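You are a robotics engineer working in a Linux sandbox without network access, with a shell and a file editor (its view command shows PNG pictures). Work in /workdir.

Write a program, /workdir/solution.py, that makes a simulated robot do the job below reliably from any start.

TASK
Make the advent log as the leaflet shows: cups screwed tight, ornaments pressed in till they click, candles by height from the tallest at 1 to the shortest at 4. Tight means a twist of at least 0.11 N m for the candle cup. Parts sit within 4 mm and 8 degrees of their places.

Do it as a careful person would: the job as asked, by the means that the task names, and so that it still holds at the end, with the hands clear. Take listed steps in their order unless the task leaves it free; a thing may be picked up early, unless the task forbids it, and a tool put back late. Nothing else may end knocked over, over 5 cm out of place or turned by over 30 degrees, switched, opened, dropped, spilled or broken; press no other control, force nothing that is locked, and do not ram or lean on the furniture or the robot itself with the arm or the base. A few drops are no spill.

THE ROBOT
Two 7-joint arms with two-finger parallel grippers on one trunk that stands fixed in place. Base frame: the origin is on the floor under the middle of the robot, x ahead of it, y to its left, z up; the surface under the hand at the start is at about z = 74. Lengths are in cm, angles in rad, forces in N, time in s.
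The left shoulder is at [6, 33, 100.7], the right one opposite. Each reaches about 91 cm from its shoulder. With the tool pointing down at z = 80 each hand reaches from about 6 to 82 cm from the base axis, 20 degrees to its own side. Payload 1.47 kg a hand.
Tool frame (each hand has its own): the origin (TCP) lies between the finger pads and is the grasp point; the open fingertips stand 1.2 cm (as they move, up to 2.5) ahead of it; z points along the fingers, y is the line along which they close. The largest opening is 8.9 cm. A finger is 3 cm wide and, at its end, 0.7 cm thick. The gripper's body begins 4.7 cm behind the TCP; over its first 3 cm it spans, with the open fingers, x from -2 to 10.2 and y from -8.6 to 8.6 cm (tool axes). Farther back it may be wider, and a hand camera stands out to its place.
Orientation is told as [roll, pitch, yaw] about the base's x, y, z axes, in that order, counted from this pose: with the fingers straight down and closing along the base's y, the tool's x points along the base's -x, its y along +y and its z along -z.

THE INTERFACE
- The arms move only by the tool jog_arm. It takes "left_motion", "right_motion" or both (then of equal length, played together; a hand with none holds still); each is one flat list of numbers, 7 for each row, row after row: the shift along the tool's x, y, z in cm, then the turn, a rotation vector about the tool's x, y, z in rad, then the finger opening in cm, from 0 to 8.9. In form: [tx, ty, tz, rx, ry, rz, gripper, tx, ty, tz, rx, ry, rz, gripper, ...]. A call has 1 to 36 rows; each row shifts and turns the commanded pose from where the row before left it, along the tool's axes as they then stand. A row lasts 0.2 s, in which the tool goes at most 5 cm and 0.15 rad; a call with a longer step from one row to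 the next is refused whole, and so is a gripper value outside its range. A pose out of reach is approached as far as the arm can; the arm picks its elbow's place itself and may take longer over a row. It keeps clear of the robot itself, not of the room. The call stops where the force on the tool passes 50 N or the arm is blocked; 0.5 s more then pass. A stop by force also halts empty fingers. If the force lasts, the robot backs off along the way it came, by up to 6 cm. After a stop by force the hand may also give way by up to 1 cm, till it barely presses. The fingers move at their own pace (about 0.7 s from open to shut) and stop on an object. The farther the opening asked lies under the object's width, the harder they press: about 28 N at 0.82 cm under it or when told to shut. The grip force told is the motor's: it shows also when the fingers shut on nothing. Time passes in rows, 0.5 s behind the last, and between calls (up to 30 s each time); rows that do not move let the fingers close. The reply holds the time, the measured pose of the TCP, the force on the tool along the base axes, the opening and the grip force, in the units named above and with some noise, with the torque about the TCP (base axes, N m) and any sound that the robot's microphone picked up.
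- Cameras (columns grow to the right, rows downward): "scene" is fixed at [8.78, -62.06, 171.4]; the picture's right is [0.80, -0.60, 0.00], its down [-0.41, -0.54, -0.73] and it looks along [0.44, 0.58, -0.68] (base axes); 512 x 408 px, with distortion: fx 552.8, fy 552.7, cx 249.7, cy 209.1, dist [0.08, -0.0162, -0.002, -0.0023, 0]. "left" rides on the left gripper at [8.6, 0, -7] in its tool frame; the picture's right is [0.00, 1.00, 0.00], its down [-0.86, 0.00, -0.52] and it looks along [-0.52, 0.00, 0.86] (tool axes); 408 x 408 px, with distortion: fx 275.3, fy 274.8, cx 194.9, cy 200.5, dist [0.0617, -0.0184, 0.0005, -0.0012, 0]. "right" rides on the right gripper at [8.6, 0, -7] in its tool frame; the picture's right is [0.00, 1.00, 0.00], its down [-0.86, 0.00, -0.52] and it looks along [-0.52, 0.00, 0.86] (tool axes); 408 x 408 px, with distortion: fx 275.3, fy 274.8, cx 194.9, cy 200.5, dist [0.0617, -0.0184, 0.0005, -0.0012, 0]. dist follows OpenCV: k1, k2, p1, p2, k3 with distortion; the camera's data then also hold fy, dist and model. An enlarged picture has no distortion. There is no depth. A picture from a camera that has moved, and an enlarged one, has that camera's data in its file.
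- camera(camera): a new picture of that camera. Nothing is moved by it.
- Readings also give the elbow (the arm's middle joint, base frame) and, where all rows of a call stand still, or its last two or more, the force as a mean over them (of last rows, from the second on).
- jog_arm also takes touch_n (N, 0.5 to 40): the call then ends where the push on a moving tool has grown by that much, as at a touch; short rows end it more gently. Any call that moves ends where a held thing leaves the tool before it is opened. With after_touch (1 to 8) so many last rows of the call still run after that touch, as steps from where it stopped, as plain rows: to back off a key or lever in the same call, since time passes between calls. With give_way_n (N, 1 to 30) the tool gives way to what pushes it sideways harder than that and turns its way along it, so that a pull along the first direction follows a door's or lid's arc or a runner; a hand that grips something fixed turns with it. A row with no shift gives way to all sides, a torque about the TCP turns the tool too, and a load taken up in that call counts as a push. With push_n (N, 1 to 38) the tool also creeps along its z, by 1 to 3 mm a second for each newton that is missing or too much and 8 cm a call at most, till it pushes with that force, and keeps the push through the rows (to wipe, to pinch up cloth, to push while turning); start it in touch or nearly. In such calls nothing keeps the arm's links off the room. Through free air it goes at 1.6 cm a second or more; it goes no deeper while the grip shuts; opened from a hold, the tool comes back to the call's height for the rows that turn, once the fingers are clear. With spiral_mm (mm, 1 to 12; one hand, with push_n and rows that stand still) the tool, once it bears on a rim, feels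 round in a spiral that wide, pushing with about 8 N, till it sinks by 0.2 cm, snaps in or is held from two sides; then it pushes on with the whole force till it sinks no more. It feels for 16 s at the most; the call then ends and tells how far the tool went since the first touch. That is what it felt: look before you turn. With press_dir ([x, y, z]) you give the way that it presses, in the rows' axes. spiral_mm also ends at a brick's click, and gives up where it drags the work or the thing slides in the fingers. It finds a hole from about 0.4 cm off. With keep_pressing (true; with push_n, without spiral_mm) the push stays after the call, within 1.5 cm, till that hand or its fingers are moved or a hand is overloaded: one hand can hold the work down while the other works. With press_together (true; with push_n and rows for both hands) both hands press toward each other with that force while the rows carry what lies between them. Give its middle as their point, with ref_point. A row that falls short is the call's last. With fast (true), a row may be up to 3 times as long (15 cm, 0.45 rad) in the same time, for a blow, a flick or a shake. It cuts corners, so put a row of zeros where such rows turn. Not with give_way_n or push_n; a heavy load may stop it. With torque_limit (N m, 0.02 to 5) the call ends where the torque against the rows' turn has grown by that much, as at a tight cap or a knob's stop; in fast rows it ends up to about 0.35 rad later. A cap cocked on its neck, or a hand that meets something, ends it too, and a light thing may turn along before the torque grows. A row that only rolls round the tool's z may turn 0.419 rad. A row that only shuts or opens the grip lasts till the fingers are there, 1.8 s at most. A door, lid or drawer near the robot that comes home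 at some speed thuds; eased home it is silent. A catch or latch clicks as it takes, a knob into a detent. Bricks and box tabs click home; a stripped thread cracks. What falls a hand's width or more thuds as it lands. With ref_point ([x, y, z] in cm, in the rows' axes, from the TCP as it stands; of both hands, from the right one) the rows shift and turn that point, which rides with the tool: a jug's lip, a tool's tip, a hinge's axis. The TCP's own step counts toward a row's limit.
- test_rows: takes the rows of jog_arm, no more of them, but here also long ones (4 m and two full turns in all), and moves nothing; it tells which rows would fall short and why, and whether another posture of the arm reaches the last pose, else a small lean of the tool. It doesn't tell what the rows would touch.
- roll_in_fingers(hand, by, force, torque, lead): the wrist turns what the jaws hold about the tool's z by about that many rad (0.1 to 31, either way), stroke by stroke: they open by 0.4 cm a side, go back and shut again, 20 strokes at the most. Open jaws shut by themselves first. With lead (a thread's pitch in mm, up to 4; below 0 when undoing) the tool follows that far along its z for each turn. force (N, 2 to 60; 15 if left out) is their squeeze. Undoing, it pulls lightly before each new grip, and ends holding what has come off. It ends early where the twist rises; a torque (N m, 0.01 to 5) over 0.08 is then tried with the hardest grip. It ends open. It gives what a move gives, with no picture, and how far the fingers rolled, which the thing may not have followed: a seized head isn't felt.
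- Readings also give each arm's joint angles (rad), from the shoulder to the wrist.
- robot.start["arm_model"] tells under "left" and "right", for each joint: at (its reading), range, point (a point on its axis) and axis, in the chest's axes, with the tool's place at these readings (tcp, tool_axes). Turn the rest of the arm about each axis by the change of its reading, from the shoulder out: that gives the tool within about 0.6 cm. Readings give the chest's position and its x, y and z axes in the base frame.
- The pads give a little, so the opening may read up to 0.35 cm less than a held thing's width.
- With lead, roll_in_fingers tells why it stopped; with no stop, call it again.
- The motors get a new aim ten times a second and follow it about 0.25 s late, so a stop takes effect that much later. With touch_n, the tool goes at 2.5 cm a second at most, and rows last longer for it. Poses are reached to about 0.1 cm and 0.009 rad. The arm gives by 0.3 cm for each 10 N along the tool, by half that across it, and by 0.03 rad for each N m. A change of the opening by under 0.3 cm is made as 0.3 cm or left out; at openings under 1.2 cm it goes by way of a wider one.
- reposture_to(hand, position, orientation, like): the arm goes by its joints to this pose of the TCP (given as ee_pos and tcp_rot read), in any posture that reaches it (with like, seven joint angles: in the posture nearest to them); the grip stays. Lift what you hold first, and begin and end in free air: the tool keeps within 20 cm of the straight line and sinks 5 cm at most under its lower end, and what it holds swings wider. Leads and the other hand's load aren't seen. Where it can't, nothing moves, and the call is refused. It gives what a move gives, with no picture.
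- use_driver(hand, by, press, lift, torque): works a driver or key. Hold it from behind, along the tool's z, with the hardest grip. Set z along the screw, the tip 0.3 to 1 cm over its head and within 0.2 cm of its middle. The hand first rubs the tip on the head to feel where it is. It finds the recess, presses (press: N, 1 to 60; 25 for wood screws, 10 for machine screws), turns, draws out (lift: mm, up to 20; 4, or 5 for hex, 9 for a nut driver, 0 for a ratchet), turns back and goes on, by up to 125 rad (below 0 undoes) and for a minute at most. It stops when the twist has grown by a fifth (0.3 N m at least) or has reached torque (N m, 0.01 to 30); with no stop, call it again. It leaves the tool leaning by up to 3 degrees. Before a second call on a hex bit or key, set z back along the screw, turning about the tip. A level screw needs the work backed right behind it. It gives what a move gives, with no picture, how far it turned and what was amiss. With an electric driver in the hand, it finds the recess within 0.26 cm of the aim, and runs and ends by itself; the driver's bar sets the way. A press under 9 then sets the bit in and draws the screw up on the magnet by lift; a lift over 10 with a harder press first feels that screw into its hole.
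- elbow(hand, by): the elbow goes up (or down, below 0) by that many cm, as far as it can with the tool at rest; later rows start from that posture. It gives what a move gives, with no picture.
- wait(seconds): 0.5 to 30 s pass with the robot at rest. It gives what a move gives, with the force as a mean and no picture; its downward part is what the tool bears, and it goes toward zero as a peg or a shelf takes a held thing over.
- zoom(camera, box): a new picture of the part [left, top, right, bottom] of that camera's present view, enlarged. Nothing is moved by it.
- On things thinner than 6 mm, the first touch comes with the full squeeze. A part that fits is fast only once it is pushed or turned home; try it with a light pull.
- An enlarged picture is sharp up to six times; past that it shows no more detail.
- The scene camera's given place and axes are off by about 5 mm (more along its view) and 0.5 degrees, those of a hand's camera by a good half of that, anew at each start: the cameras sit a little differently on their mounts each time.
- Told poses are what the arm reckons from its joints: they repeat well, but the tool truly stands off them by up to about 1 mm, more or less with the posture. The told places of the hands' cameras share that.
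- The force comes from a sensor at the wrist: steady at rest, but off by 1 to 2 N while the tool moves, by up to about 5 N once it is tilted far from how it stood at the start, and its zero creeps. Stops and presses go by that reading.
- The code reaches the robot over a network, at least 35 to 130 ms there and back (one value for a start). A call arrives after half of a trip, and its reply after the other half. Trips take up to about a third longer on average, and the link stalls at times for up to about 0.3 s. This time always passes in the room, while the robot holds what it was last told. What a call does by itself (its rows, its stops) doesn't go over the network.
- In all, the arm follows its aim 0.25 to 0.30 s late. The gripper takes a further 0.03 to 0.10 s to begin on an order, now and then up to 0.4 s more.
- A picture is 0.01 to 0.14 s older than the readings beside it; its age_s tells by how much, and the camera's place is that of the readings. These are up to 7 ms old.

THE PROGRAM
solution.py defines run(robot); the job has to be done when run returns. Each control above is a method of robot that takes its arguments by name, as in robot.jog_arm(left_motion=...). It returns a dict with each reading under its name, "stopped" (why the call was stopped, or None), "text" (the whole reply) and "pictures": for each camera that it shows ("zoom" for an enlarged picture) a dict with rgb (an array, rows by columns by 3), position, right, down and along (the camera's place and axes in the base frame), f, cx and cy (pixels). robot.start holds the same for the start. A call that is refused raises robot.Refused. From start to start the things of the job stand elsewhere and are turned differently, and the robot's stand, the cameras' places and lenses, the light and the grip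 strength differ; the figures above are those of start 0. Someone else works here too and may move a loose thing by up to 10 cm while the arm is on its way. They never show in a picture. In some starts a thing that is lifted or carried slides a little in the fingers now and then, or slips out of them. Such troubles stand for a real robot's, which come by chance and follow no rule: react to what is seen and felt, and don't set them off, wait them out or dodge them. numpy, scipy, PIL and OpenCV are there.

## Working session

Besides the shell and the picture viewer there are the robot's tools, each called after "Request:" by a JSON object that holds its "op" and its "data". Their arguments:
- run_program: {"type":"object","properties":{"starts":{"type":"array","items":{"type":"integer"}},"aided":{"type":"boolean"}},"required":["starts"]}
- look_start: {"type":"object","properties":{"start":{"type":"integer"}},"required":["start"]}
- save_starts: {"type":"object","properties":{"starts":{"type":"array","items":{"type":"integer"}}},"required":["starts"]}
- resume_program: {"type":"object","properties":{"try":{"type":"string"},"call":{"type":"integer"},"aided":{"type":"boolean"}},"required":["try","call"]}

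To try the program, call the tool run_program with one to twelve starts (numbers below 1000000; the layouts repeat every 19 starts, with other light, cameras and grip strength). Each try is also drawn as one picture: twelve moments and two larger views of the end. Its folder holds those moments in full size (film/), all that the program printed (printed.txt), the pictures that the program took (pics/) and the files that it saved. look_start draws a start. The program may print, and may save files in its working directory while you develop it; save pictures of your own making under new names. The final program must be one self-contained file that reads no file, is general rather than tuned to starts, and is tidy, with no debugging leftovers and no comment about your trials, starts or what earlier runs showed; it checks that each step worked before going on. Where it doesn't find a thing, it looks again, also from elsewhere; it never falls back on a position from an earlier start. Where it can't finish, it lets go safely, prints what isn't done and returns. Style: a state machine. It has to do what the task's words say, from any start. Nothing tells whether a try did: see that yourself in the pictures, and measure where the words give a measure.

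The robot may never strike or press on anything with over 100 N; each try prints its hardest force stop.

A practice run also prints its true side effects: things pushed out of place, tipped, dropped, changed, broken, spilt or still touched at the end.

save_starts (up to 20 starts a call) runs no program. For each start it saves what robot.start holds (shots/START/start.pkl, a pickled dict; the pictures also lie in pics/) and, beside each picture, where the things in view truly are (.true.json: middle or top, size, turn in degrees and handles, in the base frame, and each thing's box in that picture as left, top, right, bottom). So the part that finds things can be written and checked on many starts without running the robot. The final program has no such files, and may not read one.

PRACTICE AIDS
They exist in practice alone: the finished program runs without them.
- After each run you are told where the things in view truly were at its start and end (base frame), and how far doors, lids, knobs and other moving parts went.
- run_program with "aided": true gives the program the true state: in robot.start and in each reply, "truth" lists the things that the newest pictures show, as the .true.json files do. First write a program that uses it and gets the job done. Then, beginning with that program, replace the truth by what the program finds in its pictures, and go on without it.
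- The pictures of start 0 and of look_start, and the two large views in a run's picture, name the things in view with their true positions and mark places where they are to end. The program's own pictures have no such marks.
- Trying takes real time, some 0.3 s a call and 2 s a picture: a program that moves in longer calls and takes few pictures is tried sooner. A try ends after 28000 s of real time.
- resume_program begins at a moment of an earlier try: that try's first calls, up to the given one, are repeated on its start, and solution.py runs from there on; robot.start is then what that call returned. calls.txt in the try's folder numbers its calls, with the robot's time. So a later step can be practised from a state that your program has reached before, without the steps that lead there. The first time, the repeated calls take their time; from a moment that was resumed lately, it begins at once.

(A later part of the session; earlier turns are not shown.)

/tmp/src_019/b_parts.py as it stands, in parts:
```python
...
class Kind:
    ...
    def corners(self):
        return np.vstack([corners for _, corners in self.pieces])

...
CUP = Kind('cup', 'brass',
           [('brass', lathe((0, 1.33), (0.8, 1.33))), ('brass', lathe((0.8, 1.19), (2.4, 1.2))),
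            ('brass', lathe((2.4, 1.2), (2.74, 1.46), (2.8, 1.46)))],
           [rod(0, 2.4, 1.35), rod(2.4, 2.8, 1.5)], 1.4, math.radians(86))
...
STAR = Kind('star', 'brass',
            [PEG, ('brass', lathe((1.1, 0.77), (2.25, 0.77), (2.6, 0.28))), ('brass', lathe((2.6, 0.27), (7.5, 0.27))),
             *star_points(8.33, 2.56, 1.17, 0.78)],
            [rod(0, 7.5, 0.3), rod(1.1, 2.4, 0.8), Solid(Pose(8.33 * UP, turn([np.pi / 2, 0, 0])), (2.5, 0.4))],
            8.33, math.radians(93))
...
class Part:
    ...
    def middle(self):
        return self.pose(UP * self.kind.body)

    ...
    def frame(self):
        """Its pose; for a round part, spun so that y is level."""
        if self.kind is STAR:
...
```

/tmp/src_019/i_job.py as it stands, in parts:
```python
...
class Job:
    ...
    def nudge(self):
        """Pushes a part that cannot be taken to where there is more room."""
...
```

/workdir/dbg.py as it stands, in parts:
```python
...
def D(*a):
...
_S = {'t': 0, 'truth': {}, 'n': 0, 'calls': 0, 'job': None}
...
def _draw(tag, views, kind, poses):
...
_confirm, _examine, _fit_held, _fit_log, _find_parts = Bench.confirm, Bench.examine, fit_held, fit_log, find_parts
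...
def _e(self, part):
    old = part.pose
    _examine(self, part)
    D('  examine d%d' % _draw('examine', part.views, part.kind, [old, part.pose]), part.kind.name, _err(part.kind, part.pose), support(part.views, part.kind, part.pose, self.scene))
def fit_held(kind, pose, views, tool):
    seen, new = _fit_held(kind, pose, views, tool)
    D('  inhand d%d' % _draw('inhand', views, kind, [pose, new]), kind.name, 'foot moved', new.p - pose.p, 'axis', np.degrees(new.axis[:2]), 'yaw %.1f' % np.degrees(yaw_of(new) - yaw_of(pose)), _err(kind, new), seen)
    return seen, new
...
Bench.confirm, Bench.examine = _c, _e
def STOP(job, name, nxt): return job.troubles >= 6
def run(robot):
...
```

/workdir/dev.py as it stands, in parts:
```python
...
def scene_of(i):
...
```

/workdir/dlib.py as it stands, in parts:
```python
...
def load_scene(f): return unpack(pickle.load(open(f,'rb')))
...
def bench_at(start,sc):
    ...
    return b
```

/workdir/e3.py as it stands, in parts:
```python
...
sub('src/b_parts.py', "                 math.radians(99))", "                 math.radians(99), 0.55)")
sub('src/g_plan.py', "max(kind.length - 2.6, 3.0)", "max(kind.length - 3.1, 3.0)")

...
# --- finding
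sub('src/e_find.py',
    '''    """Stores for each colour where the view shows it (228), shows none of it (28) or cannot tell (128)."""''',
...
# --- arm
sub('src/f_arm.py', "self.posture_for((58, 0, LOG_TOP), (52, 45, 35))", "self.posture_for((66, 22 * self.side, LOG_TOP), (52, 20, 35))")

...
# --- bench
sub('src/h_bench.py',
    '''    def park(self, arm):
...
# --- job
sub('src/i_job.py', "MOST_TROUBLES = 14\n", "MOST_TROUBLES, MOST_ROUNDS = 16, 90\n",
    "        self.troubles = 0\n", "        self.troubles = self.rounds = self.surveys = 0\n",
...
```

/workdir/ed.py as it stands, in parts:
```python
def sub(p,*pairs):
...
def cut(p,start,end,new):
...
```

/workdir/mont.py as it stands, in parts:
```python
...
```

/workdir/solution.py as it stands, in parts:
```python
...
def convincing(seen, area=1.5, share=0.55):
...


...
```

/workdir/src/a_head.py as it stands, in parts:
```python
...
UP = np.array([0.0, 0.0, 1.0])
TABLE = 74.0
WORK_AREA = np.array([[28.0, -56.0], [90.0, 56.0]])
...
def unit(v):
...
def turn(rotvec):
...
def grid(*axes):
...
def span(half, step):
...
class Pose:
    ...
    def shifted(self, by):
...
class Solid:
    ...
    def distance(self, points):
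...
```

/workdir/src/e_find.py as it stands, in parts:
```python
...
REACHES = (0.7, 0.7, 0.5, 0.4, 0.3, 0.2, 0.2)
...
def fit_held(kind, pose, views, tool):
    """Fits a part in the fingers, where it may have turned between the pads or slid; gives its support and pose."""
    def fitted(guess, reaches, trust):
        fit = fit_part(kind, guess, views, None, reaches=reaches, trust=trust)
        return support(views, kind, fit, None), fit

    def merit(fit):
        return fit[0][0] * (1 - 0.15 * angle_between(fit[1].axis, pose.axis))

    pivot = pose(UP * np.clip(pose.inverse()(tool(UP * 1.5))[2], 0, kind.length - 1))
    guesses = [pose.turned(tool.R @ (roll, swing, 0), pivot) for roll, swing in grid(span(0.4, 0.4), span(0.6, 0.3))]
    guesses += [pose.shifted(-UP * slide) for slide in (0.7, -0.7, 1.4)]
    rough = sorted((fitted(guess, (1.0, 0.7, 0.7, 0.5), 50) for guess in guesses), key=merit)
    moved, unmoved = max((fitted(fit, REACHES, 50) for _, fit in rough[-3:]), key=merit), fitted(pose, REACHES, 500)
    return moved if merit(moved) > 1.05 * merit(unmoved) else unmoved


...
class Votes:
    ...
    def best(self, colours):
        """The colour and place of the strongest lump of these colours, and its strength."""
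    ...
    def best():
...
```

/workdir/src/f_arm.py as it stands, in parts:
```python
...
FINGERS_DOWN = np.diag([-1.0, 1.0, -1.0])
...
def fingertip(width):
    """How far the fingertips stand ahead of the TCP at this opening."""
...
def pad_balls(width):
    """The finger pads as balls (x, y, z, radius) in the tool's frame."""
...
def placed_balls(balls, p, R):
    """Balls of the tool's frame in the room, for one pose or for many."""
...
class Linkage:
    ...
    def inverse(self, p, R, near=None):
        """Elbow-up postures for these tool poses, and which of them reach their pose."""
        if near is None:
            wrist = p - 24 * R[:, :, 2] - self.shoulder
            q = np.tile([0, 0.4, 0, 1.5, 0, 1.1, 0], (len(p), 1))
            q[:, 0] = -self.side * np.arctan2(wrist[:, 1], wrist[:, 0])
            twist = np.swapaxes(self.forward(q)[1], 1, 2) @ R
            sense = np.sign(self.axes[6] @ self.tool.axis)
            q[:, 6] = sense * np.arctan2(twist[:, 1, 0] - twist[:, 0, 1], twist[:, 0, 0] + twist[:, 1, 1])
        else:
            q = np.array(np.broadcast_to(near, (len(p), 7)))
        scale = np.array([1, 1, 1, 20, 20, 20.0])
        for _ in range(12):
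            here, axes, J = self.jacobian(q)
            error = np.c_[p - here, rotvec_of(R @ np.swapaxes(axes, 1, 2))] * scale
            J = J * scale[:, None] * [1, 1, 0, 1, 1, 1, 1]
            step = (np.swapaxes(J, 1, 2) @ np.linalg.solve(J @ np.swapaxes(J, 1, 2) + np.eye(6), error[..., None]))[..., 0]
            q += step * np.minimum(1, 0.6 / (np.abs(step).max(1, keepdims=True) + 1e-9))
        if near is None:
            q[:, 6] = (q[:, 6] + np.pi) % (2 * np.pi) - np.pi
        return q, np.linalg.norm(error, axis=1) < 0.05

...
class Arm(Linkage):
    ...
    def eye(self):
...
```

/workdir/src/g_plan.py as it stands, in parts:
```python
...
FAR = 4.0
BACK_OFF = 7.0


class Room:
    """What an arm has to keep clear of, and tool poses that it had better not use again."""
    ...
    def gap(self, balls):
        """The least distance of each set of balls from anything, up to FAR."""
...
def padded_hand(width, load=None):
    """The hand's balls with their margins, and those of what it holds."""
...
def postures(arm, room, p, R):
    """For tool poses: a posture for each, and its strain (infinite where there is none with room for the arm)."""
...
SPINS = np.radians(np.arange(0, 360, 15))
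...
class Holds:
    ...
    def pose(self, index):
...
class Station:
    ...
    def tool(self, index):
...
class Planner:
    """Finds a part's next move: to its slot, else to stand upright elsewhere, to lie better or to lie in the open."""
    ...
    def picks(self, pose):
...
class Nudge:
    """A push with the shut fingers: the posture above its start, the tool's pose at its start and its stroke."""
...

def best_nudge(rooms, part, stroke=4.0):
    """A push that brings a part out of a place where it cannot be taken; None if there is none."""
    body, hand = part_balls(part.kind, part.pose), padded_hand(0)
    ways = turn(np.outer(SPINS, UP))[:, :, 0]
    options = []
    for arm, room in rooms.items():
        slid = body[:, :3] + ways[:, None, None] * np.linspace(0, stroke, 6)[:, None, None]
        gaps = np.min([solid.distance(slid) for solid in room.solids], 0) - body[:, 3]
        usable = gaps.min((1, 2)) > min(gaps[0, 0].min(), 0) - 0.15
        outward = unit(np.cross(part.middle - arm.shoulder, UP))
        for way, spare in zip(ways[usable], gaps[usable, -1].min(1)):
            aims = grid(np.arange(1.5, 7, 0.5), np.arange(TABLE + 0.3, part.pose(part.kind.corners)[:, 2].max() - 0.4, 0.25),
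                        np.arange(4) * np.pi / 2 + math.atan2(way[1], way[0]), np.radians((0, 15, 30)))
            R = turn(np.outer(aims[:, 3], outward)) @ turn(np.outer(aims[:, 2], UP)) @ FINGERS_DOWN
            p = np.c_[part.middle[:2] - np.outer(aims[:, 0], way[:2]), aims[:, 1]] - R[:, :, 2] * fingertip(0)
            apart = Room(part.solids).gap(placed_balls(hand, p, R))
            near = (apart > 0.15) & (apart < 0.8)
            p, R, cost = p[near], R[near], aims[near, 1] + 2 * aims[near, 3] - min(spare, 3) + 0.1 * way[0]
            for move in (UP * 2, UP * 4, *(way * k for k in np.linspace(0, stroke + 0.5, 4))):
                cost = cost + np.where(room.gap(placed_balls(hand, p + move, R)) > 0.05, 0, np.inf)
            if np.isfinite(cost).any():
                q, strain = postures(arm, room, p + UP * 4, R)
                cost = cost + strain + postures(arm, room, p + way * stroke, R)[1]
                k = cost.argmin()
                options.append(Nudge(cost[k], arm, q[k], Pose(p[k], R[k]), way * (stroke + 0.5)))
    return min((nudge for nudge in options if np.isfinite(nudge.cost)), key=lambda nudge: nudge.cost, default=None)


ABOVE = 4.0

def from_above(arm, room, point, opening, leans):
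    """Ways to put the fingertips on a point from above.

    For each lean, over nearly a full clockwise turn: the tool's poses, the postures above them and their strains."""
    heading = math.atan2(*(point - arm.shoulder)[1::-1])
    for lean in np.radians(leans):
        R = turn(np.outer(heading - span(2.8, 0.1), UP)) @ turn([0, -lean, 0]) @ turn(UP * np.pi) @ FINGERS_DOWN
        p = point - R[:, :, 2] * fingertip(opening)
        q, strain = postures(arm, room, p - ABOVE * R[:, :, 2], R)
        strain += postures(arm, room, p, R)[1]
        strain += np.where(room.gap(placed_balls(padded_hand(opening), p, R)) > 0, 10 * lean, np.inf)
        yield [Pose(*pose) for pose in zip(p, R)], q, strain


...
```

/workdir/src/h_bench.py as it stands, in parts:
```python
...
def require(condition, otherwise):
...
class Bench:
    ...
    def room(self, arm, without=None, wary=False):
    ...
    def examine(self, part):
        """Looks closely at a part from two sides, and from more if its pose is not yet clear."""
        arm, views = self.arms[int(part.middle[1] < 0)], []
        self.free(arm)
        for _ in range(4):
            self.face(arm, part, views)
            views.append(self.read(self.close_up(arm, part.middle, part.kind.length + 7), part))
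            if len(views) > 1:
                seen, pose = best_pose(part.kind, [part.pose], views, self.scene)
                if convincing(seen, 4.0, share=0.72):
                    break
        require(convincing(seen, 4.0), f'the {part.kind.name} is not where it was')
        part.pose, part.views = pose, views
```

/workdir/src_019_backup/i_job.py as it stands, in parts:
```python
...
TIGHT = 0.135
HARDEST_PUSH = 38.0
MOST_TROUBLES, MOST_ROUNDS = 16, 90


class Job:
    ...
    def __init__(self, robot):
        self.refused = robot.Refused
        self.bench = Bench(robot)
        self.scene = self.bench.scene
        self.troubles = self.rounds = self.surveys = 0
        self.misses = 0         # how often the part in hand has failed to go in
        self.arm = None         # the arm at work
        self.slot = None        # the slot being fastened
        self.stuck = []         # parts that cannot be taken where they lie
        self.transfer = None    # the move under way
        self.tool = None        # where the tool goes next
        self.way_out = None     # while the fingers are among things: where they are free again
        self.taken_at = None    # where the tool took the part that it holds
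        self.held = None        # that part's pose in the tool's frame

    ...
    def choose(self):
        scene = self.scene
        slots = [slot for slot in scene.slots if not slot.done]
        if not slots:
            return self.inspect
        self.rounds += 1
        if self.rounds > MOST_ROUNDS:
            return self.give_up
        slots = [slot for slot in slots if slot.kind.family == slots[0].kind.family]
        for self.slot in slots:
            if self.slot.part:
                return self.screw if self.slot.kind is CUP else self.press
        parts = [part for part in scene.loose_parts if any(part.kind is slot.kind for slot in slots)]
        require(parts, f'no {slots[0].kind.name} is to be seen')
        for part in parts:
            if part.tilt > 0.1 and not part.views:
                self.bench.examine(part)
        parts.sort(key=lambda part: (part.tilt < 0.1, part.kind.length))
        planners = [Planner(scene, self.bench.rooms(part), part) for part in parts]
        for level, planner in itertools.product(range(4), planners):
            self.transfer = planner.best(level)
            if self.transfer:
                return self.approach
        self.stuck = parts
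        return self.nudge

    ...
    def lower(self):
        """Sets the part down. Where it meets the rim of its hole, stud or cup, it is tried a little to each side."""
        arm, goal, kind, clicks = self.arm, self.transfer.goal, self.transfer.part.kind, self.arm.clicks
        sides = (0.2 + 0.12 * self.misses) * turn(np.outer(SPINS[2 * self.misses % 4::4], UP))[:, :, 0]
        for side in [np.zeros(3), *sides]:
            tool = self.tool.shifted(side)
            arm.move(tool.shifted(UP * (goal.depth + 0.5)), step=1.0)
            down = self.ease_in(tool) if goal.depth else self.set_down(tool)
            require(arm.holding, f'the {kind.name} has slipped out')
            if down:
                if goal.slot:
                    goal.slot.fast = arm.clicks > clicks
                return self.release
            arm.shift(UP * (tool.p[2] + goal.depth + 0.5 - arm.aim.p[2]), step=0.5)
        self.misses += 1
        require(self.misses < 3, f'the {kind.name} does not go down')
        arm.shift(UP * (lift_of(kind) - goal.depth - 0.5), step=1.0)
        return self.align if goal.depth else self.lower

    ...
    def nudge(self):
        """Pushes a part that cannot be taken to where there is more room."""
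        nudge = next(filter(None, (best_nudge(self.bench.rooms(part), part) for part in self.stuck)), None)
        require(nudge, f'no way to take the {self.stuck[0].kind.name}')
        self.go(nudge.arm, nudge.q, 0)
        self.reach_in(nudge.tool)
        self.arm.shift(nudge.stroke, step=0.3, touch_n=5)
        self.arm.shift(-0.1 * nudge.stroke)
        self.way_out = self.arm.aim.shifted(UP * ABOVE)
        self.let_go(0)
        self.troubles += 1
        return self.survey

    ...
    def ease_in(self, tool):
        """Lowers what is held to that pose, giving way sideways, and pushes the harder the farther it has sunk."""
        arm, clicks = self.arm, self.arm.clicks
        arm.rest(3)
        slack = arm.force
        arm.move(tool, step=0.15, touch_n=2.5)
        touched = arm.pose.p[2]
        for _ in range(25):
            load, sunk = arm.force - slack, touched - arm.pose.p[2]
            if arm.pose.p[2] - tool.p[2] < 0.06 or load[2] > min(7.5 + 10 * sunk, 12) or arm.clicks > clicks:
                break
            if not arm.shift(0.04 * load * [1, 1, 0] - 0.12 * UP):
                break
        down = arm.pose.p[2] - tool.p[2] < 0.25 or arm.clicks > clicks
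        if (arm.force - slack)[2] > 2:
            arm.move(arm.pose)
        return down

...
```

```bash
cd /workdir; cp src_019_backup/e_find.py src_019_backup/a_head.py src/; cat > /tmp/e.py <<'E'
from ed import *
sub('src/e_find.py','''    moved, unmoved = max((fitted(fit, REACHES, 50) for _, fit in rough[-3:]), key=merit), fitted(pose, REACHES, 500)
''','''    moved = max((fitted(fit, REACHES, 50) for _, fit in rough[-3:]), key=merit)
    unmoved = fitted(pose, REACHES, np.repeat([500, 3000], 3))
''')
cut('src/g_plan.py','def best_nudge(','def from_above(','''def slides(room, part):
    """Shifts over the ground for which the part has room, each with the room that it has then."""
    points = part.pose(part.kind.corners[::3])
    for way, length in itertools.product(turn(np.outer(SPINS, UP))[:, :, 0], (4, 8)):
        path = points + way * np.arange(length + 1)[:, None, None]
        gaps = np.min([solid.distance(path) for solid in room.solids], (0, 2))
        if gaps.min() > min(gaps[0], 0) - 0.25 and np.all(np.abs(path[-1, :, :2] - WORK_AREA.mean(0)) < (25, 48)):
            yield way * length, gaps[-1]


def nudge_for(arm, room, part, shift):
    """The best way for the arm to push the part by that shift, from behind its middle; None if there is none."""
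    way, hand, top = unit(shift), padded_hand(0), part.pose(part.kind.corners)[:, 2].max()
    back, height, yaw, *lean = grid(np.arange(1.5, part.kind.length + 2, 0.5), np.arange(TABLE + 0.3, top - 0.4, 0.3),
                                    np.arange(4) * np.pi / 2 + math.atan2(way[1], way[0]), *[span(0.4, 0.2)] * 2).T
    R = turn(np.c_[(*lean, 0 * yaw)]) @ turn(np.outer(yaw, UP)) @ FINGERS_DOWN
    p = np.c_[part.middle[:2] - np.outer(back, way[:2]), height] - R[:, :, 2] * fingertip(0)
    apart = Room(part.solids).gap(placed_balls(pad_balls(0), p, R), table=False)
    rows = np.flatnonzero((apart > 0.25) & (apart < 0.8))
    stroke, with_part = shift + 0.5 * way, Room(room.solids + part.solids, room.balls)
    for move, around in [(UP * k, with_part) for k in (0, 2, ABOVE)] + [(stroke * k / 6, room) for k in range(1, 7)]:
        rows = rows[around.gap(placed_balls(hand, p[rows] + move, R[rows])) > 0.02]
    if len(rows):
        p, R = p[rows], R[rows]
        q, strain = postures(arm, room, p + UP * ABOVE, R)
        cost = height[rows] + 2 * np.hypot(*lean)[rows] + strain + postures(arm, room, p + stroke, R)[1]
        k = cost.argmin()
        if np.isfinite(cost[k]):
            return Nudge(cost[k], arm, q[k], Pose(p[k], R[k]), stroke)
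    return None


def best_nudge(planner):
    """A push that brings the planner's part to where it can be taken in most ways; None if there is none."""
    def merit(slide):
        shift, spare = slide
        holds = sum(np.isfinite(pick.cost).sum() for pick in planner.picks(part.frame.shifted(shift)))
        return math.log1p(holds) + 0.3 * min(spare, 4) - 0.1 * np.linalg.norm(shift)

    part, rooms = planner.part, planner.rooms
    for shift, _ in sorted(slides(next(iter(rooms.values())), part), key=merit, reverse=True):
        nudges = [nudge for arm, room in rooms.items() if (nudge := nudge_for(arm, room, part, shift))]
        if nudges:
            return min(nudges, key=lambda nudge: nudge.cost)
    return None


''')
sub('src/g_plan.py','''BACK_OFF = 7.0
''','''BACK_OFF, ABOVE = 7.0, 4.0
''','''    apart = Room(part.solids).gap(placed_balls(pad_balls(0), p, R), table=False)
''','''    pads = placed_balls(pad_balls(0), p, R)
    apart = np.min([solid.distance(pads[..., :3]) - pads[..., 3] for solid in part.solids], (0, 2))
''')
sub('src/i_job.py','''        self.stuck = parts
''','''        self.stuck = planners
''','''        self.stuck = []         # parts that cannot be taken where they lie
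''','''        self.stuck = []         # planners of the parts that cannot be taken where they lie
''','''        nudge = next(filter(None, (best_nudge(self.bench.rooms(part), part) for part in self.stuck)), None)
''','''        nudge = next(filter(None, map(best_nudge, self.stuck)), None)
''','''        self.arm.shift(-0.1 * nudge.stroke)
''','''        self.arm.shift(-0.5 * unit(nudge.stroke))
''','''        """Sets the part down. Where it meets the rim of its hole, stud or cup, it is tried a little to each side."""
''','''        """Sets the part down. Where it meets the rim of its hole, stud or cup, it is tried a little to each side.

        If the hand is pushed aside instead, the part has tipped in the fingers and has to be measured anew."""
''','''            if down:
                if goal.slot:
                    goal.slot.fast = arm.clicks > clicks
                return self.release
            arm.shift(UP * (tool.p[2] + goal.depth + 0.5 - arm.aim.p[2]), step=0.5)
''','''            aside = np.linalg.norm((arm.pose.p - tool.p)[:2])
            if down and aside < ASIDE:
                if goal.slot:
                    goal.slot.fast = arm.clicks > clicks
                return self.release
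            arm.shift(UP * (tool.p[2] + goal.depth + 0.5 - arm.aim.p[2]), step=0.5)
            if aside > 0.6 * ASIDE:
                break
''','''            if not arm.shift(0.04 * load * [1, 1, 0] - 0.12 * UP):
''','''            if np.linalg.norm((arm.pose.p - tool.p)[:2]) > ASIDE or not arm.shift(0.04 * load * [1, 1, 0] - 0.12 * UP):
''','''HARDEST_PUSH = 38.0
''','''HARDEST_PUSH = 38.0
ASIDE = 0.42
''')
E
PYTHONPATH=. python3 /tmp/e.py; cat > t18.py <<'E'
from dlib import *
np.set_printoptions(precision=1,suppress=True,linewidth=200)
def go(tag,b,p):
    sc=b.scene
    for step in range(4):
        t=time.time(); pl=Planner(sc,b.rooms(p),p); r=next(((l,round(x.cost,1)) for l in range(4) if (x:=pl.best(l))),None); t1=time.time()
        if r and step: print('   takeable',r); return
        n=best_nudge(pl)
        print(tag,p.kind.name,p.middle,'now',r,n and (round(n.cost,1),n.arm.hand,n.tool(UP*fingertip(0)),n.tool.axis,n.stroke),'%.1fs'%(time.time()-t1))
        if not n: return
        p.pose=p.pose.shifted(n.stroke-.5*unit(n.stroke))
for f in ('0816','0887','0955'):
    F=glob.glob('runs/020_start221/scene_*.pkl'); f=min(F,key=lambda x:abs(int(x[-8:-4])-int(f)-1))
    b=bench_at(12,load_scene(f)); go(f[-8:-4],b,[p for p in b.scene.parts if p.kind is STAR][0])
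for i,name,xy in ((6,'cone',(78,-30)),(14,'cone',(49,-8)),(10,'star',(70,-5)),(17,'cup',(80,-16)),(1,'cone',(53,-20)),(15,'star',(74,-19)),(18,'toadstool',(74,-25))):
    sc=scene_of(i); b=bench_at(i,sc)
    if name!='cup': sc.parts=[p for p in sc.parts if p.kind is not CUP]
    go(i,b,min((p for p in sc.parts if p.kind.name==name),key=lambda p:np.linalg.norm(p.middle[:2]-xy)))
E
grep -n 'ABOVE =' src/*; python3 t18.py
```

```text
src/g_plan.py:8:BACK_OFF, ABOVE = 7.0, 4.0
0816 star [ 69.5 -15.5  75.3] now None (np.float64(75.5), 'right', array([ 73.8, -16.7,  74.9]), array([ 0.,  0., -1.]), array([-8.2,  2.2,  0. ])) 1.8s
   takeable (3, np.float64(8.9))
0888 star [ 70.2 -15.   74.5] now None (np.float64(74.3), 'right', array([ 60.2, -15. ,  74.3]), array([ 0.,  0., -1.]), array([4.5, 0. , 0. ])) 1.7s
0888 star [ 74.2 -15.   74.5] now None (np.float64(77.3), 'right', array([ 77.6, -15.9,  74.9]), array([ 0.4,  0.2, -0.9]), array([-4.3,  1.2,  0. ])) 0.6s
0888 star [ 70.4 -14.   74.5] now None (np.float64(74.9), 'right', array([ 74.9, -14. ,  74.3]), array([ 0.2,  0. , -1. ]), array([-8.5,  0. ,  0. ])) 0.9s
   takeable (2, np.float64(9.6))
0956 star [ 67.6 -13.9  74.5] now None (np.float64(75.3), 'right', array([ 64.2, -14.8,  75.2]), array([ 0.,  0., -1.]), array([8.2, 2.2, 0. ])) 1.1s
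   takeable (2, np.float64(13.0))
6 cone [ 78.4 -29.8  75.4] now None (np.float64(77.1), 'right', array([ 76.6, -28. ,  76.1]), array([ 0.2, -0.2, -1. ]), array([ 3.2, -3.2,  0. ])) 1.2s
   takeable (2, np.float64(5.4))
14 cone [48.6 -7.8 75.4] now None (np.float64(75.8), 'left', array([52. , -8.7, 75.8]), array([ 0.,  0., -1.]), array([-4.3,  1.2,  0. ])) 3.1s
   takeable (0, np.float64(6.4))
10 star [70.  -5.1 76.4] now (0, np.float64(10.6)) (np.float64(81.1), 'right', array([66.1, -6.1, 78.5]), array([-0.2,  0.4, -0.9]), array([4.3, 1.2, 0. ])) 4.3s
   takeable (0, np.float64(11.1))
17 cup [ 80.4 -16.3  75.5] now (2, np.float64(7.3)) (np.float64(76.8), 'right', array([ 81.3, -19.7,  74.3]), array([ 0.2,  0. , -1. ]), array([-1.2,  4.3,  0. ])) 1.0s
   takeable (2, np.float64(3.6))
1 cone [ 52.8 -20.3  75.3] now (2, np.float64(3.5)) (np.float64(75.9), 'right', array([ 56.7, -22.6,  75.8]), array([ 0.,  0., -1.]), array([-7.4,  4.2,  0. ])) 2.0s
   takeable (0, np.float64(8.1))
15 star [ 74.2 -18.6  74.5] now (1, np.float64(12.6)) (np.float64(74.7), 'right', array([ 73. , -14.2,  74.3]), array([ 0.2,  0. , -1. ]), array([ 2.2, -8.2,  0. ])) 1.2s
   takeable (0, np.float64(13.3))
18 toadstool [ 74.  -25.1  75. ] now (3, np.float64(6.0)) (np.float64(76.3), 'right', array([ 72.5, -22.5,  75.8]), array([ 0. ,  0.2, -1. ]), array([ 2.3, -3.9,  0. ])) 2.6s
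   takeable (2, np.float64(6.7))
```

```bash
cd /workdir; cat > /tmp/e.py <<'E'
from ed import *
sub('src/g_plan.py','''    pads = placed_balls(pad_balls(0), p, R)
    apart = np.min([solid.distance(pads[..., :3]) - pads[..., 3] for solid in part.solids], (0, 2))
    rows = np.flatnonzero((apart > 0.25) & (apart < 0.8))
''','''    pads = placed_balls(pad_balls(0), p, R)
    before, after = (np.min([solid.distance(pads[..., :3] + way * k) - pads[..., 3] for solid in part.solids], (0, 2))
                     for k in (0, 1.2))
    rows = np.flatnonzero((before > 0.25) & (after < -0.22))
''')
E
PYTHONPATH=. python3 /tmp/e.py; python3 t18.py | sed 's/np.float64//g; s/array//g'; for i in $(seq 0 9); do python3 t13.py $i $i 2>&1 | awk '/^layout/{n++} n==1' ; done > /tmp/a.txt & for i in $(seq 10 18); do python3 t13.py $i $i 2>&1 | awk '/^layout/{n++} n==1'; done > /tmp/b.txt; wait; cat /tmp/a.txt /tmp/b.txt | grep -E 'layout|NONE|cost 1[0-9]' | cut -c1-150
```

```text
0816 star [ 69.5 -15.5  75.3] now None ((75.5), 'right', ([ 73.8, -16.7,  74.9]), ([ 0.,  0., -1.]), ([-8.2,  2.2,  0. ])) 2.3s
   takeable (3, (8.9))
0888 star [ 70.2 -15.   74.5] now None ((74.3), 'right', ([ 60.2, -15. ,  74.3]), ([ 0.,  0., -1.]), ([4.5, 0. , 0. ])) 2.1s
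0888 star [ 74.2 -15.   74.5] now None ((77.3), 'right', ([ 77.6, -15.9,  74.9]), ([ 0.4,  0.2, -0.9]), ([-4.3,  1.2,  0. ])) 0.7s
0888 star [ 70.4 -14.   74.5] now None ((75.0), 'right', ([ 73.9, -14. ,  74.6]), ([ 0. ,  0.2, -1. ]), ([-8.5,  0. ,  0. ])) 1.1s
   takeable (2, (9.6))
0956 star [ 67.6 -13.9  74.5] now None ((75.4), 'right', ([ 59.1, -13.9,  74.6]), ([ 0. ,  0.4, -0.9]), ([8.5, 0. , 0. ])) 2.6s
   takeable (2, (10.2))
6 cone [ 78.4 -29.8  75.4] now None ((77.1), 'right', ([ 76.6, -28. ,  76.1]), ([ 0.2, -0.2, -1. ]), ([ 3.2, -3.2,  0. ])) 1.4s
   takeable (2, (5.4))
14 cone [48.6 -7.8 75.4] now None ((75.8), 'left', ([52. , -8.7, 75.8]), ([ 0.,  0., -1.]), ([-4.3,  1.2,  0. ])) 3.0s
   takeable (0, (6.4))
10 star [70.  -5.1 76.4] now (0, (10.6)) ((78.3), 'right', ([66.5, -7.1, 77.9]), ([ 0. ,  0.2, -1. ]), ([3.9, 2.2, 0. ])) 18.0s
   takeable (1, (11.7))
17 cup [ 80.4 -16.3  75.5] now (2, (7.3)) ((76.8), 'right', ([ 81.3, -19.7,  74.3]), ([ 0.2,  0. , -1. ]), ([-1.2,  4.3,  0. ])) 0.9s
   takeable (2, (3.6))
1 cone [ 52.8 -20.3  75.3] now (2, (3.5)) ((76.2), 'right', ([ 55.8, -22.1,  76.1]), ([ 0.,  0., -1.]), ([-7.4,  4.2,  0. ])) 2.0s
   takeable (0, (8.1))
15 star [ 74.2 -18.6  74.5] now (1, (12.6)) ((74.7), 'right', ([ 73. , -14.2,  74.3]), ([ 0.2,  0. , -1. ]), ([ 2.2, -8.2,  0. ])) 1.5s
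   takeable (0, (13.3))
18 toadstool [ 74.  -25.1  75. ] now (3, (6.0)) ((76.3), 'right', ([ 72.5, -22.5,  75.8]), ([ 0. ,  0.2, -1. ]), ([ 2.3, -3.9,  0. ])) 3.1s
   takeable (2, (6.7))
Still running in the background as job /tmp/bash_jobs.1000/6ac6be97245c (pid 5626).
```

```bash
sleep 100; cat /tmp/a.txt /tmp/b.txt | grep -E 'layout|NONE|cost 1[0-9]' | cut -c1-150; ps aux | grep t13 | head -3
```

```text
layout 0 [66.118  6.504]
layout 1 [59.832 -6.976]
layout 2 [62.356  8.912]
layout 3 [59.027 -5.796]
layout 4 [62.336  3.142]
layout 5 [60.098 -0.744]
layout 6 [63.996 -7.113]
   NONE cone [ 78. -30.  75.] 110 [('left', []), ('right', [])]
layout 7 [52.834  8.224]
layout 8 [59.506  2.622]
layout 9 [65.253  4.997]
layout 10 [63.5    4.738]
   cone [ 59. -10.  75.] 108 right -> SLOT [63. 13.] lean 83 w 2.88 cost 11.5 = 3.6 0.6 7.0
layout 11 [59.379  5.104]
   star [70. -8. 75.] 92 right -> SLOT [59.  5.] lean 92 w 4.87 cost 13.3 = 6.3 1.0 5.7
layout 12 [62.959 -1.615]
   cone [ 64. -38.  75.] 109 right -> SLOT [55. -2.] lean 55 w 2.88 cost 10.7 = 3.3 4.4 2.8
layout 13 [64.842  3.843]
   star [ 42. -18.  75.] 93 right -> SLOT [65.  4.] lean 75 w 4.87 cost 11.5 = 6.4 1.9 2.9
layout 14 [61.515  8.51 ]
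   NONE cone [49. -8. 75.] 88 [('left', []), ('right', [])]
layout 15 [61.292 -1.32 ]
   cone [ 62. -37.  75.] 109 right -> SLOT [54. -0.] lean 75 w 2.88 cost 10.2 = 3.8 3.3 3.0
   star [ 74. -19.  75.] 93 right -> lie [ 38. -25.] lean 92 w 0.55 cost 10.0 = 5.9 2.5 1.7
   star [ 38. -17.  75.] 93 right -> SLOT [61. -1.] lean 75 w 4.87 cost 11.1 = 6.4 1.5 2.9
layout 16 [59.858 -6.966]
   star [ 49. -21.  75.] 92 left -> SLOT [60. -7.] lean 83 w 4.87 cost 13.1 = 6.1 2.8 3.8
layout 17 [68.69  3.31]
layout 18 [57.08   0.294]
agent     5739  0.0  0.0   4320  2664 ?        S    22:57   0:00 grep t13
```

```bash
cd /workdir; grep -E '^    star|PLAN star|examine.*star|!!' runs/020_start222/dbg.txt | cut -c1-200; echo; grep -E '^    star|PLAN star|(examine|confirm|inhand).*star|!!' runs/019_start219/dbg.txt | cut -c1-200; ls runs/020_start222/pics | wc -l; grep -n 'zoom' runs/020_start222/calls.txt | awk '$1+0>570 && $1+0<590' | head; ls runs/020_start222/pics | tail -3
```

```text
    star [ 85.65 -24.14  74.47] 91
  !! choose Trouble('the star is not where it was')
    star [ 85.6  -24.19  74.54] 93
  examine d42 star c [ 83.11 -25.51  74.58] err [ 0.01  0.09 -0.12] tilt 93.2 true 93 [23.82 25.29]
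  PLAN star [ 86. -24.  74.] 93 right -> lie [ 47.8 -23.8  75. ] lean 103 w 1.55 hold [2.1  0.   1.22] cost 9.0 = 6.5 1.5 0.9
  examine d44 star c [ 44.12 -20.08  74.58] err [ 0.12  0.02 -0.12] tilt 93.7 true 93 [24.92 26.62]
  PLAN star [ 42. -18.  74.] 94 right -> lie [ 47.8 -23.8  75. ] lean 92 w 1.55 hold [2.15 0.   1.62] cost 8.1 = 6.5 1.1 0.5
  examine d46 star c [ 43.97 -19.95  74.58] err [ 0.07  0.05 -0.12] tilt 93.6 true 93 [24.91 26.75]
  PLAN star [ 42. -18.  74.] 94 right -> SLOT [64.8  3.8 77.9] lean 92 w 4.87 hold [2.23 0.   9.34] cost 13.5 = 6.3 1.7 5.0

    star [69.98 -5.02 76.28] 78
  examine d37 star c [68.14 -7.05 75.67] err [ 0.04  0.15 -0.03] tilt 78.1 true 78 [23.99 25.01]
  PLAN star [70. -5. 76.] 78 right -> lie [ 38.4 -23.9  74.5] lean 75 w 1.55 hold [2.08 0.   2.26] cost 7.4 = 6.2 0.5 0.7
  confirm d38 star NONE [4.4  8.74]
  !! approach Trouble('the star is not where it was')
    star [69.96 -4.98 76.25] 78
  examine d39 star c [68.15 -7.03 75.67] err [ 0.05  0.17 -0.03] tilt 78.1 true 78 [22.15 23.13]
  PLAN star [70. -5. 76.] 78 right -> lie [ 38.4 -24.   74.5] lean 83 w 0.55 hold [2.02 0.   4.35] cost 7.4 = 5.7 1.1 0.6
  confirm d40 star moved [-0.01 -0.   -0.  ] c [68.15 -7.04 75.68] err [ 0.05  0.16 -0.02] tilt 78.1 true 78 [10.21 10.79]
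  !! choose Trouble('the star is not where it was')
    star [ 42.51 -16.88  74.6 ] 92
  examine d41 star c [ 41.12 -19.42  74.64] err [ 0.02  0.08 -0.06] tilt 92.9 true 93 [25.47 26.39]
  PLAN star [ 42. -17.  74.] 93 right -> SLOT [63.5  4.8 77.9] lean 83 w 4.87 hold [2.29 0.   8.7 ] cost 10.9 = 6.5 1.3 2.8
  confirm d42 star moved [-0.02 -0.01 -0.08] c [ 41.1  -19.42  74.62] err [-0.    0.08 -0.08] tilt 92.2 true 93 [12.16 12.82]
  inhand d43 star foot moved [-0.03 -0.1  -0.11] axis [ 0.18 -0.04] yaw -0.5 c [63.45  4.78 85.67] err [ 0.05  0.08 -0.03] tilt 0.2 true 0 [37.39 39.07]
  confirm d44 star moved [ 0.04  0.06 -0.  ] c [63.48  4.86 82.94] err [-0.02  0.16 -0.06] tilt 0.0 true 0 [12.02 12.69]
  confirm d45 star moved [ 0.01 -0.05 -0.  ] c [63.49  4.81 82.94] err [-0.01  0.11 -0.06] tilt 0.0 true 0 [8.13 8.24]
  confirm d69 star moved [-0.01 -0.05  0.  ] c [63.48  4.77 82.85] err [-0.02  0.07 -0.05] tilt 0.0 true 0 [39.3  41.32]
466
577:577 814.8 s zoom
579:579 819.7 s zoom
580:580 819.9 s zoom
582:582 824.4 s zoom
586:586 830.7 s zoom
587:587 830.8 s zoom
588:588 830.9 s zoom
589:589 831.0 s zoom
985_zoom.png
998_zoom.json
998_zoom.png
```

```bash
cd /workdir; R=runs/020_start222/pics; ls $R | grep -E '^5[6-8]' | tr '\n' ' '; ls $R | sort -n | tail -2; N=$(grep -B4 "choose Trouble" runs/019_start219/dbg.txt | grep -o '#[0-9]*' | tr '\n' ' '); echo $N; ls runs/019_start219/pics | sort -n | sed -n '1~40p' | tr '\n' ' '
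```

```text
564_zoom.json 564_zoom.png 568_zoom.json 568_zoom.png 582_zoom.json 582_zoom.png 589_zoom.json 589_zoom.png 1010_zoom.json
1010_zoom.png
#626 #628 #630 #632
000_left.json 027_zoom.json 075_zoom.json 228_zoom.json 407_zoom.json 503_zoom.json 613_zoom.json 639_zoom.json 689_zoom.json 714_zoom.json 754_zoom.json 879_zoom.json 953_zoom.json 
```

```bash
cd /workdir; python3 mont.py /tmp/o.png 6 0.7 runs/020_start222/pics/582_zoom.png $(ls runs/019_start219/pics/*_zoom.png | awk -F'[/_]' '$5+0>=624 && $5+0<=634'); ls runs/019_start219/pics/*_zoom.png | awk -F'[/_]' '$5+0>=620 && $5+0<=640'
```

```text
runs/019_start219/pics/620_zoom.png
runs/019_start219/pics/621_zoom.png
runs/019_start219/pics/622_zoom.png
runs/019_start219/pics/624_zoom.png
runs/019_start219/pics/625_zoom.png
runs/019_start219/pics/626_zoom.png
runs/019_start219/pics/627_zoom.png
runs/019_start219/pics/628_zoom.png
runs/019_start219/pics/632_zoom.png
runs/019_start219/pics/633_zoom.png
runs/019_start219/pics/634_zoom.png
runs/019_start219/pics/635_zoom.png
runs/019_start219/pics/636_zoom.png
runs/019_start219/pics/638_zoom.png
runs/019_start219/pics/639_zoom.png
runs/019_start219/pics/640_zoom.png
```

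View /tmp/o.png

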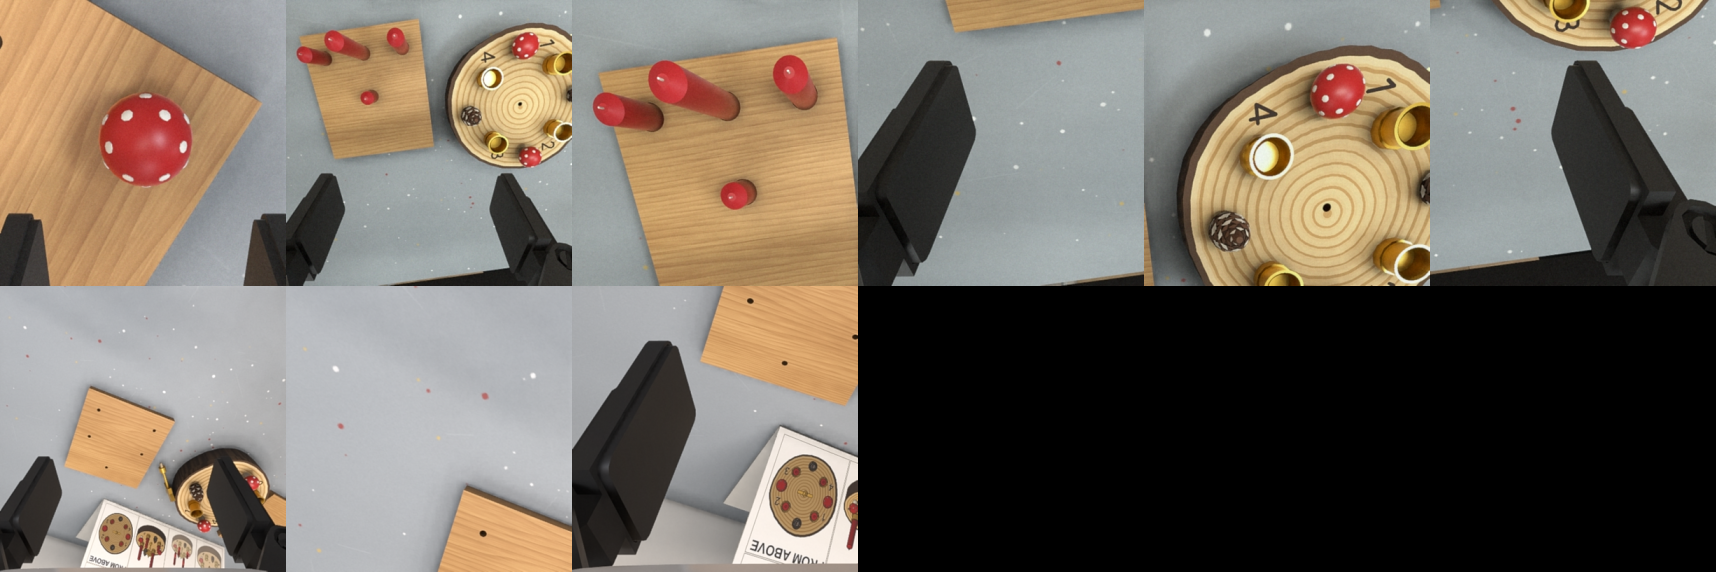

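```bash
cd /workdir; cat > /tmp/e.py <<'E'
from ed import *
sub('dbg.py','''    _examine(self, part)
''','''    try: _examine(self, part)
    except Trouble:
        if _S.get('bp'): D('  examine FAILED d%d' % _draw('examfail', _S['bp'][0], part.kind, [old, _S['bp'][1][1]]), _S['bp'][1][0])
        raise
''','''def fit_held(kind''','''_best_pose = best_pose
def best_pose(kind, guesses, views, scene):
    r = _best_pose(kind, guesses, views, scene); _S['bp'] = (views, r); return r
def fit_held(kind''','troubles >= 6','troubles >= 9')
sub('src/h_bench.py',"require(convincing(seen, 4.0), f'the {part.kind.name} is not where it was')","require(convincing(seen, 4.0, share=0.4), f'the {part.kind.name} is not where it was')")
sub('src/f_arm.py','''            step = (np.swapaxes(J, 1, 2) @ np.linalg.solve(J @ np.swapaxes(J, 1, 2) + np.eye(6), error[..., None]))[..., 0]
''','''            step = np.einsum('nij,nik->nj', J, np.linalg.solve(J @ np.swapaxes(J, 1, 2) + np.eye(6), error[..., None]))
''')
E
PYTHONPATH=. python3 /tmp/e.py; awk 'length>120{print FILENAME": "FNR": "$0}' src/*.py; python3 -m pyflakes solution.py 2>&1 | head -3; ./build.sh dev; python3 t13.py 5 | head -20
```

```text
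python3.13: No module named pyflakes
2336 solution.py
layout 5 [60.098 -0.744]
   cup [ 67. -32.  77.] 0 right -> SLOT [64. -6.] lean 0 w 2.9 cost 0.5 = 0.5 0.0 0.0
   cup [56. 27. 77.] 0 left -> SLOT [65.  3.] lean 0 w 2.9 cost 0.5 = 0.5 0.0 0.0
   cup [57. 16. 77.] 0 left -> SLOT [55. -5.] lean 0 w 2.9 cost 0.5 = 0.5 0.0 0.0
   cup [ 74. -21.  75.] 86 right -> lie [ 38. -11.] lean 92 w 2.9 cost 6.1 = 4.2 1.6 0.2
   cup [ 38. -12.  75.] 86 right -> SLOT [56.  4.] lean 32 w 2.9 cost 5.6 = 2.9 2.2 0.4
   cone [ 47. -21.  75.] 88 right -> SLOT [68. -1.] lean 45 w 2.88 cost 7.3 = 3.1 2.4 1.7
   cone [ 75. -34.  75.] 109 right -> lie [ 38. -18.] lean 103 w 2.88 cost 3.7 = 3.1 0.2 0.4
   cone [ 40. -20.  75.] 105 right -> SLOT [52. -0.] lean 69 w 2.88 cost 8.5 = 3.3 1.6 3.3
   toadstool [ 61. -20.  78.] 0 right -> SLOT [59. -8.] lean 0 w 3.28 cost 0.6 = 0.6 0.0 0.0
   toadstool [ 54. -32.  78.] 0 right -> SLOT [61.  7.] lean 0 w 3.28 cost 0.6 = 0.6 0.0 0.0
   star [ 67. -26.  83.] 0 right -> SLOT [60. -1.] lean 0 w 0.79 cost 1.0 = 0.9 -0.0 0.0
   tall candle [67. 16. 79.] 0 left -> SLOT [64. -6.] lean 14 w 1.97 cost 1.4 = 1.2 0.1 0.1
   tallest candle [67. 22. 81.] 0 left -> SLOT [65.  3.] lean 14 w 1.97 cost 1.4 = 1.2 0.1 0.1
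   short candle [63. 32. 78.] 0 left -> SLOT [55. -5.] lean 14 w 1.97 cost 1.4 = 1.2 0.1 0.1
   shortest candle [61. 22. 77.] 0 left -> SLOT [56.  4.] lean 0 w 1.97 cost 1.5 = 0.9 0.0 0.6
   28.5 s
```

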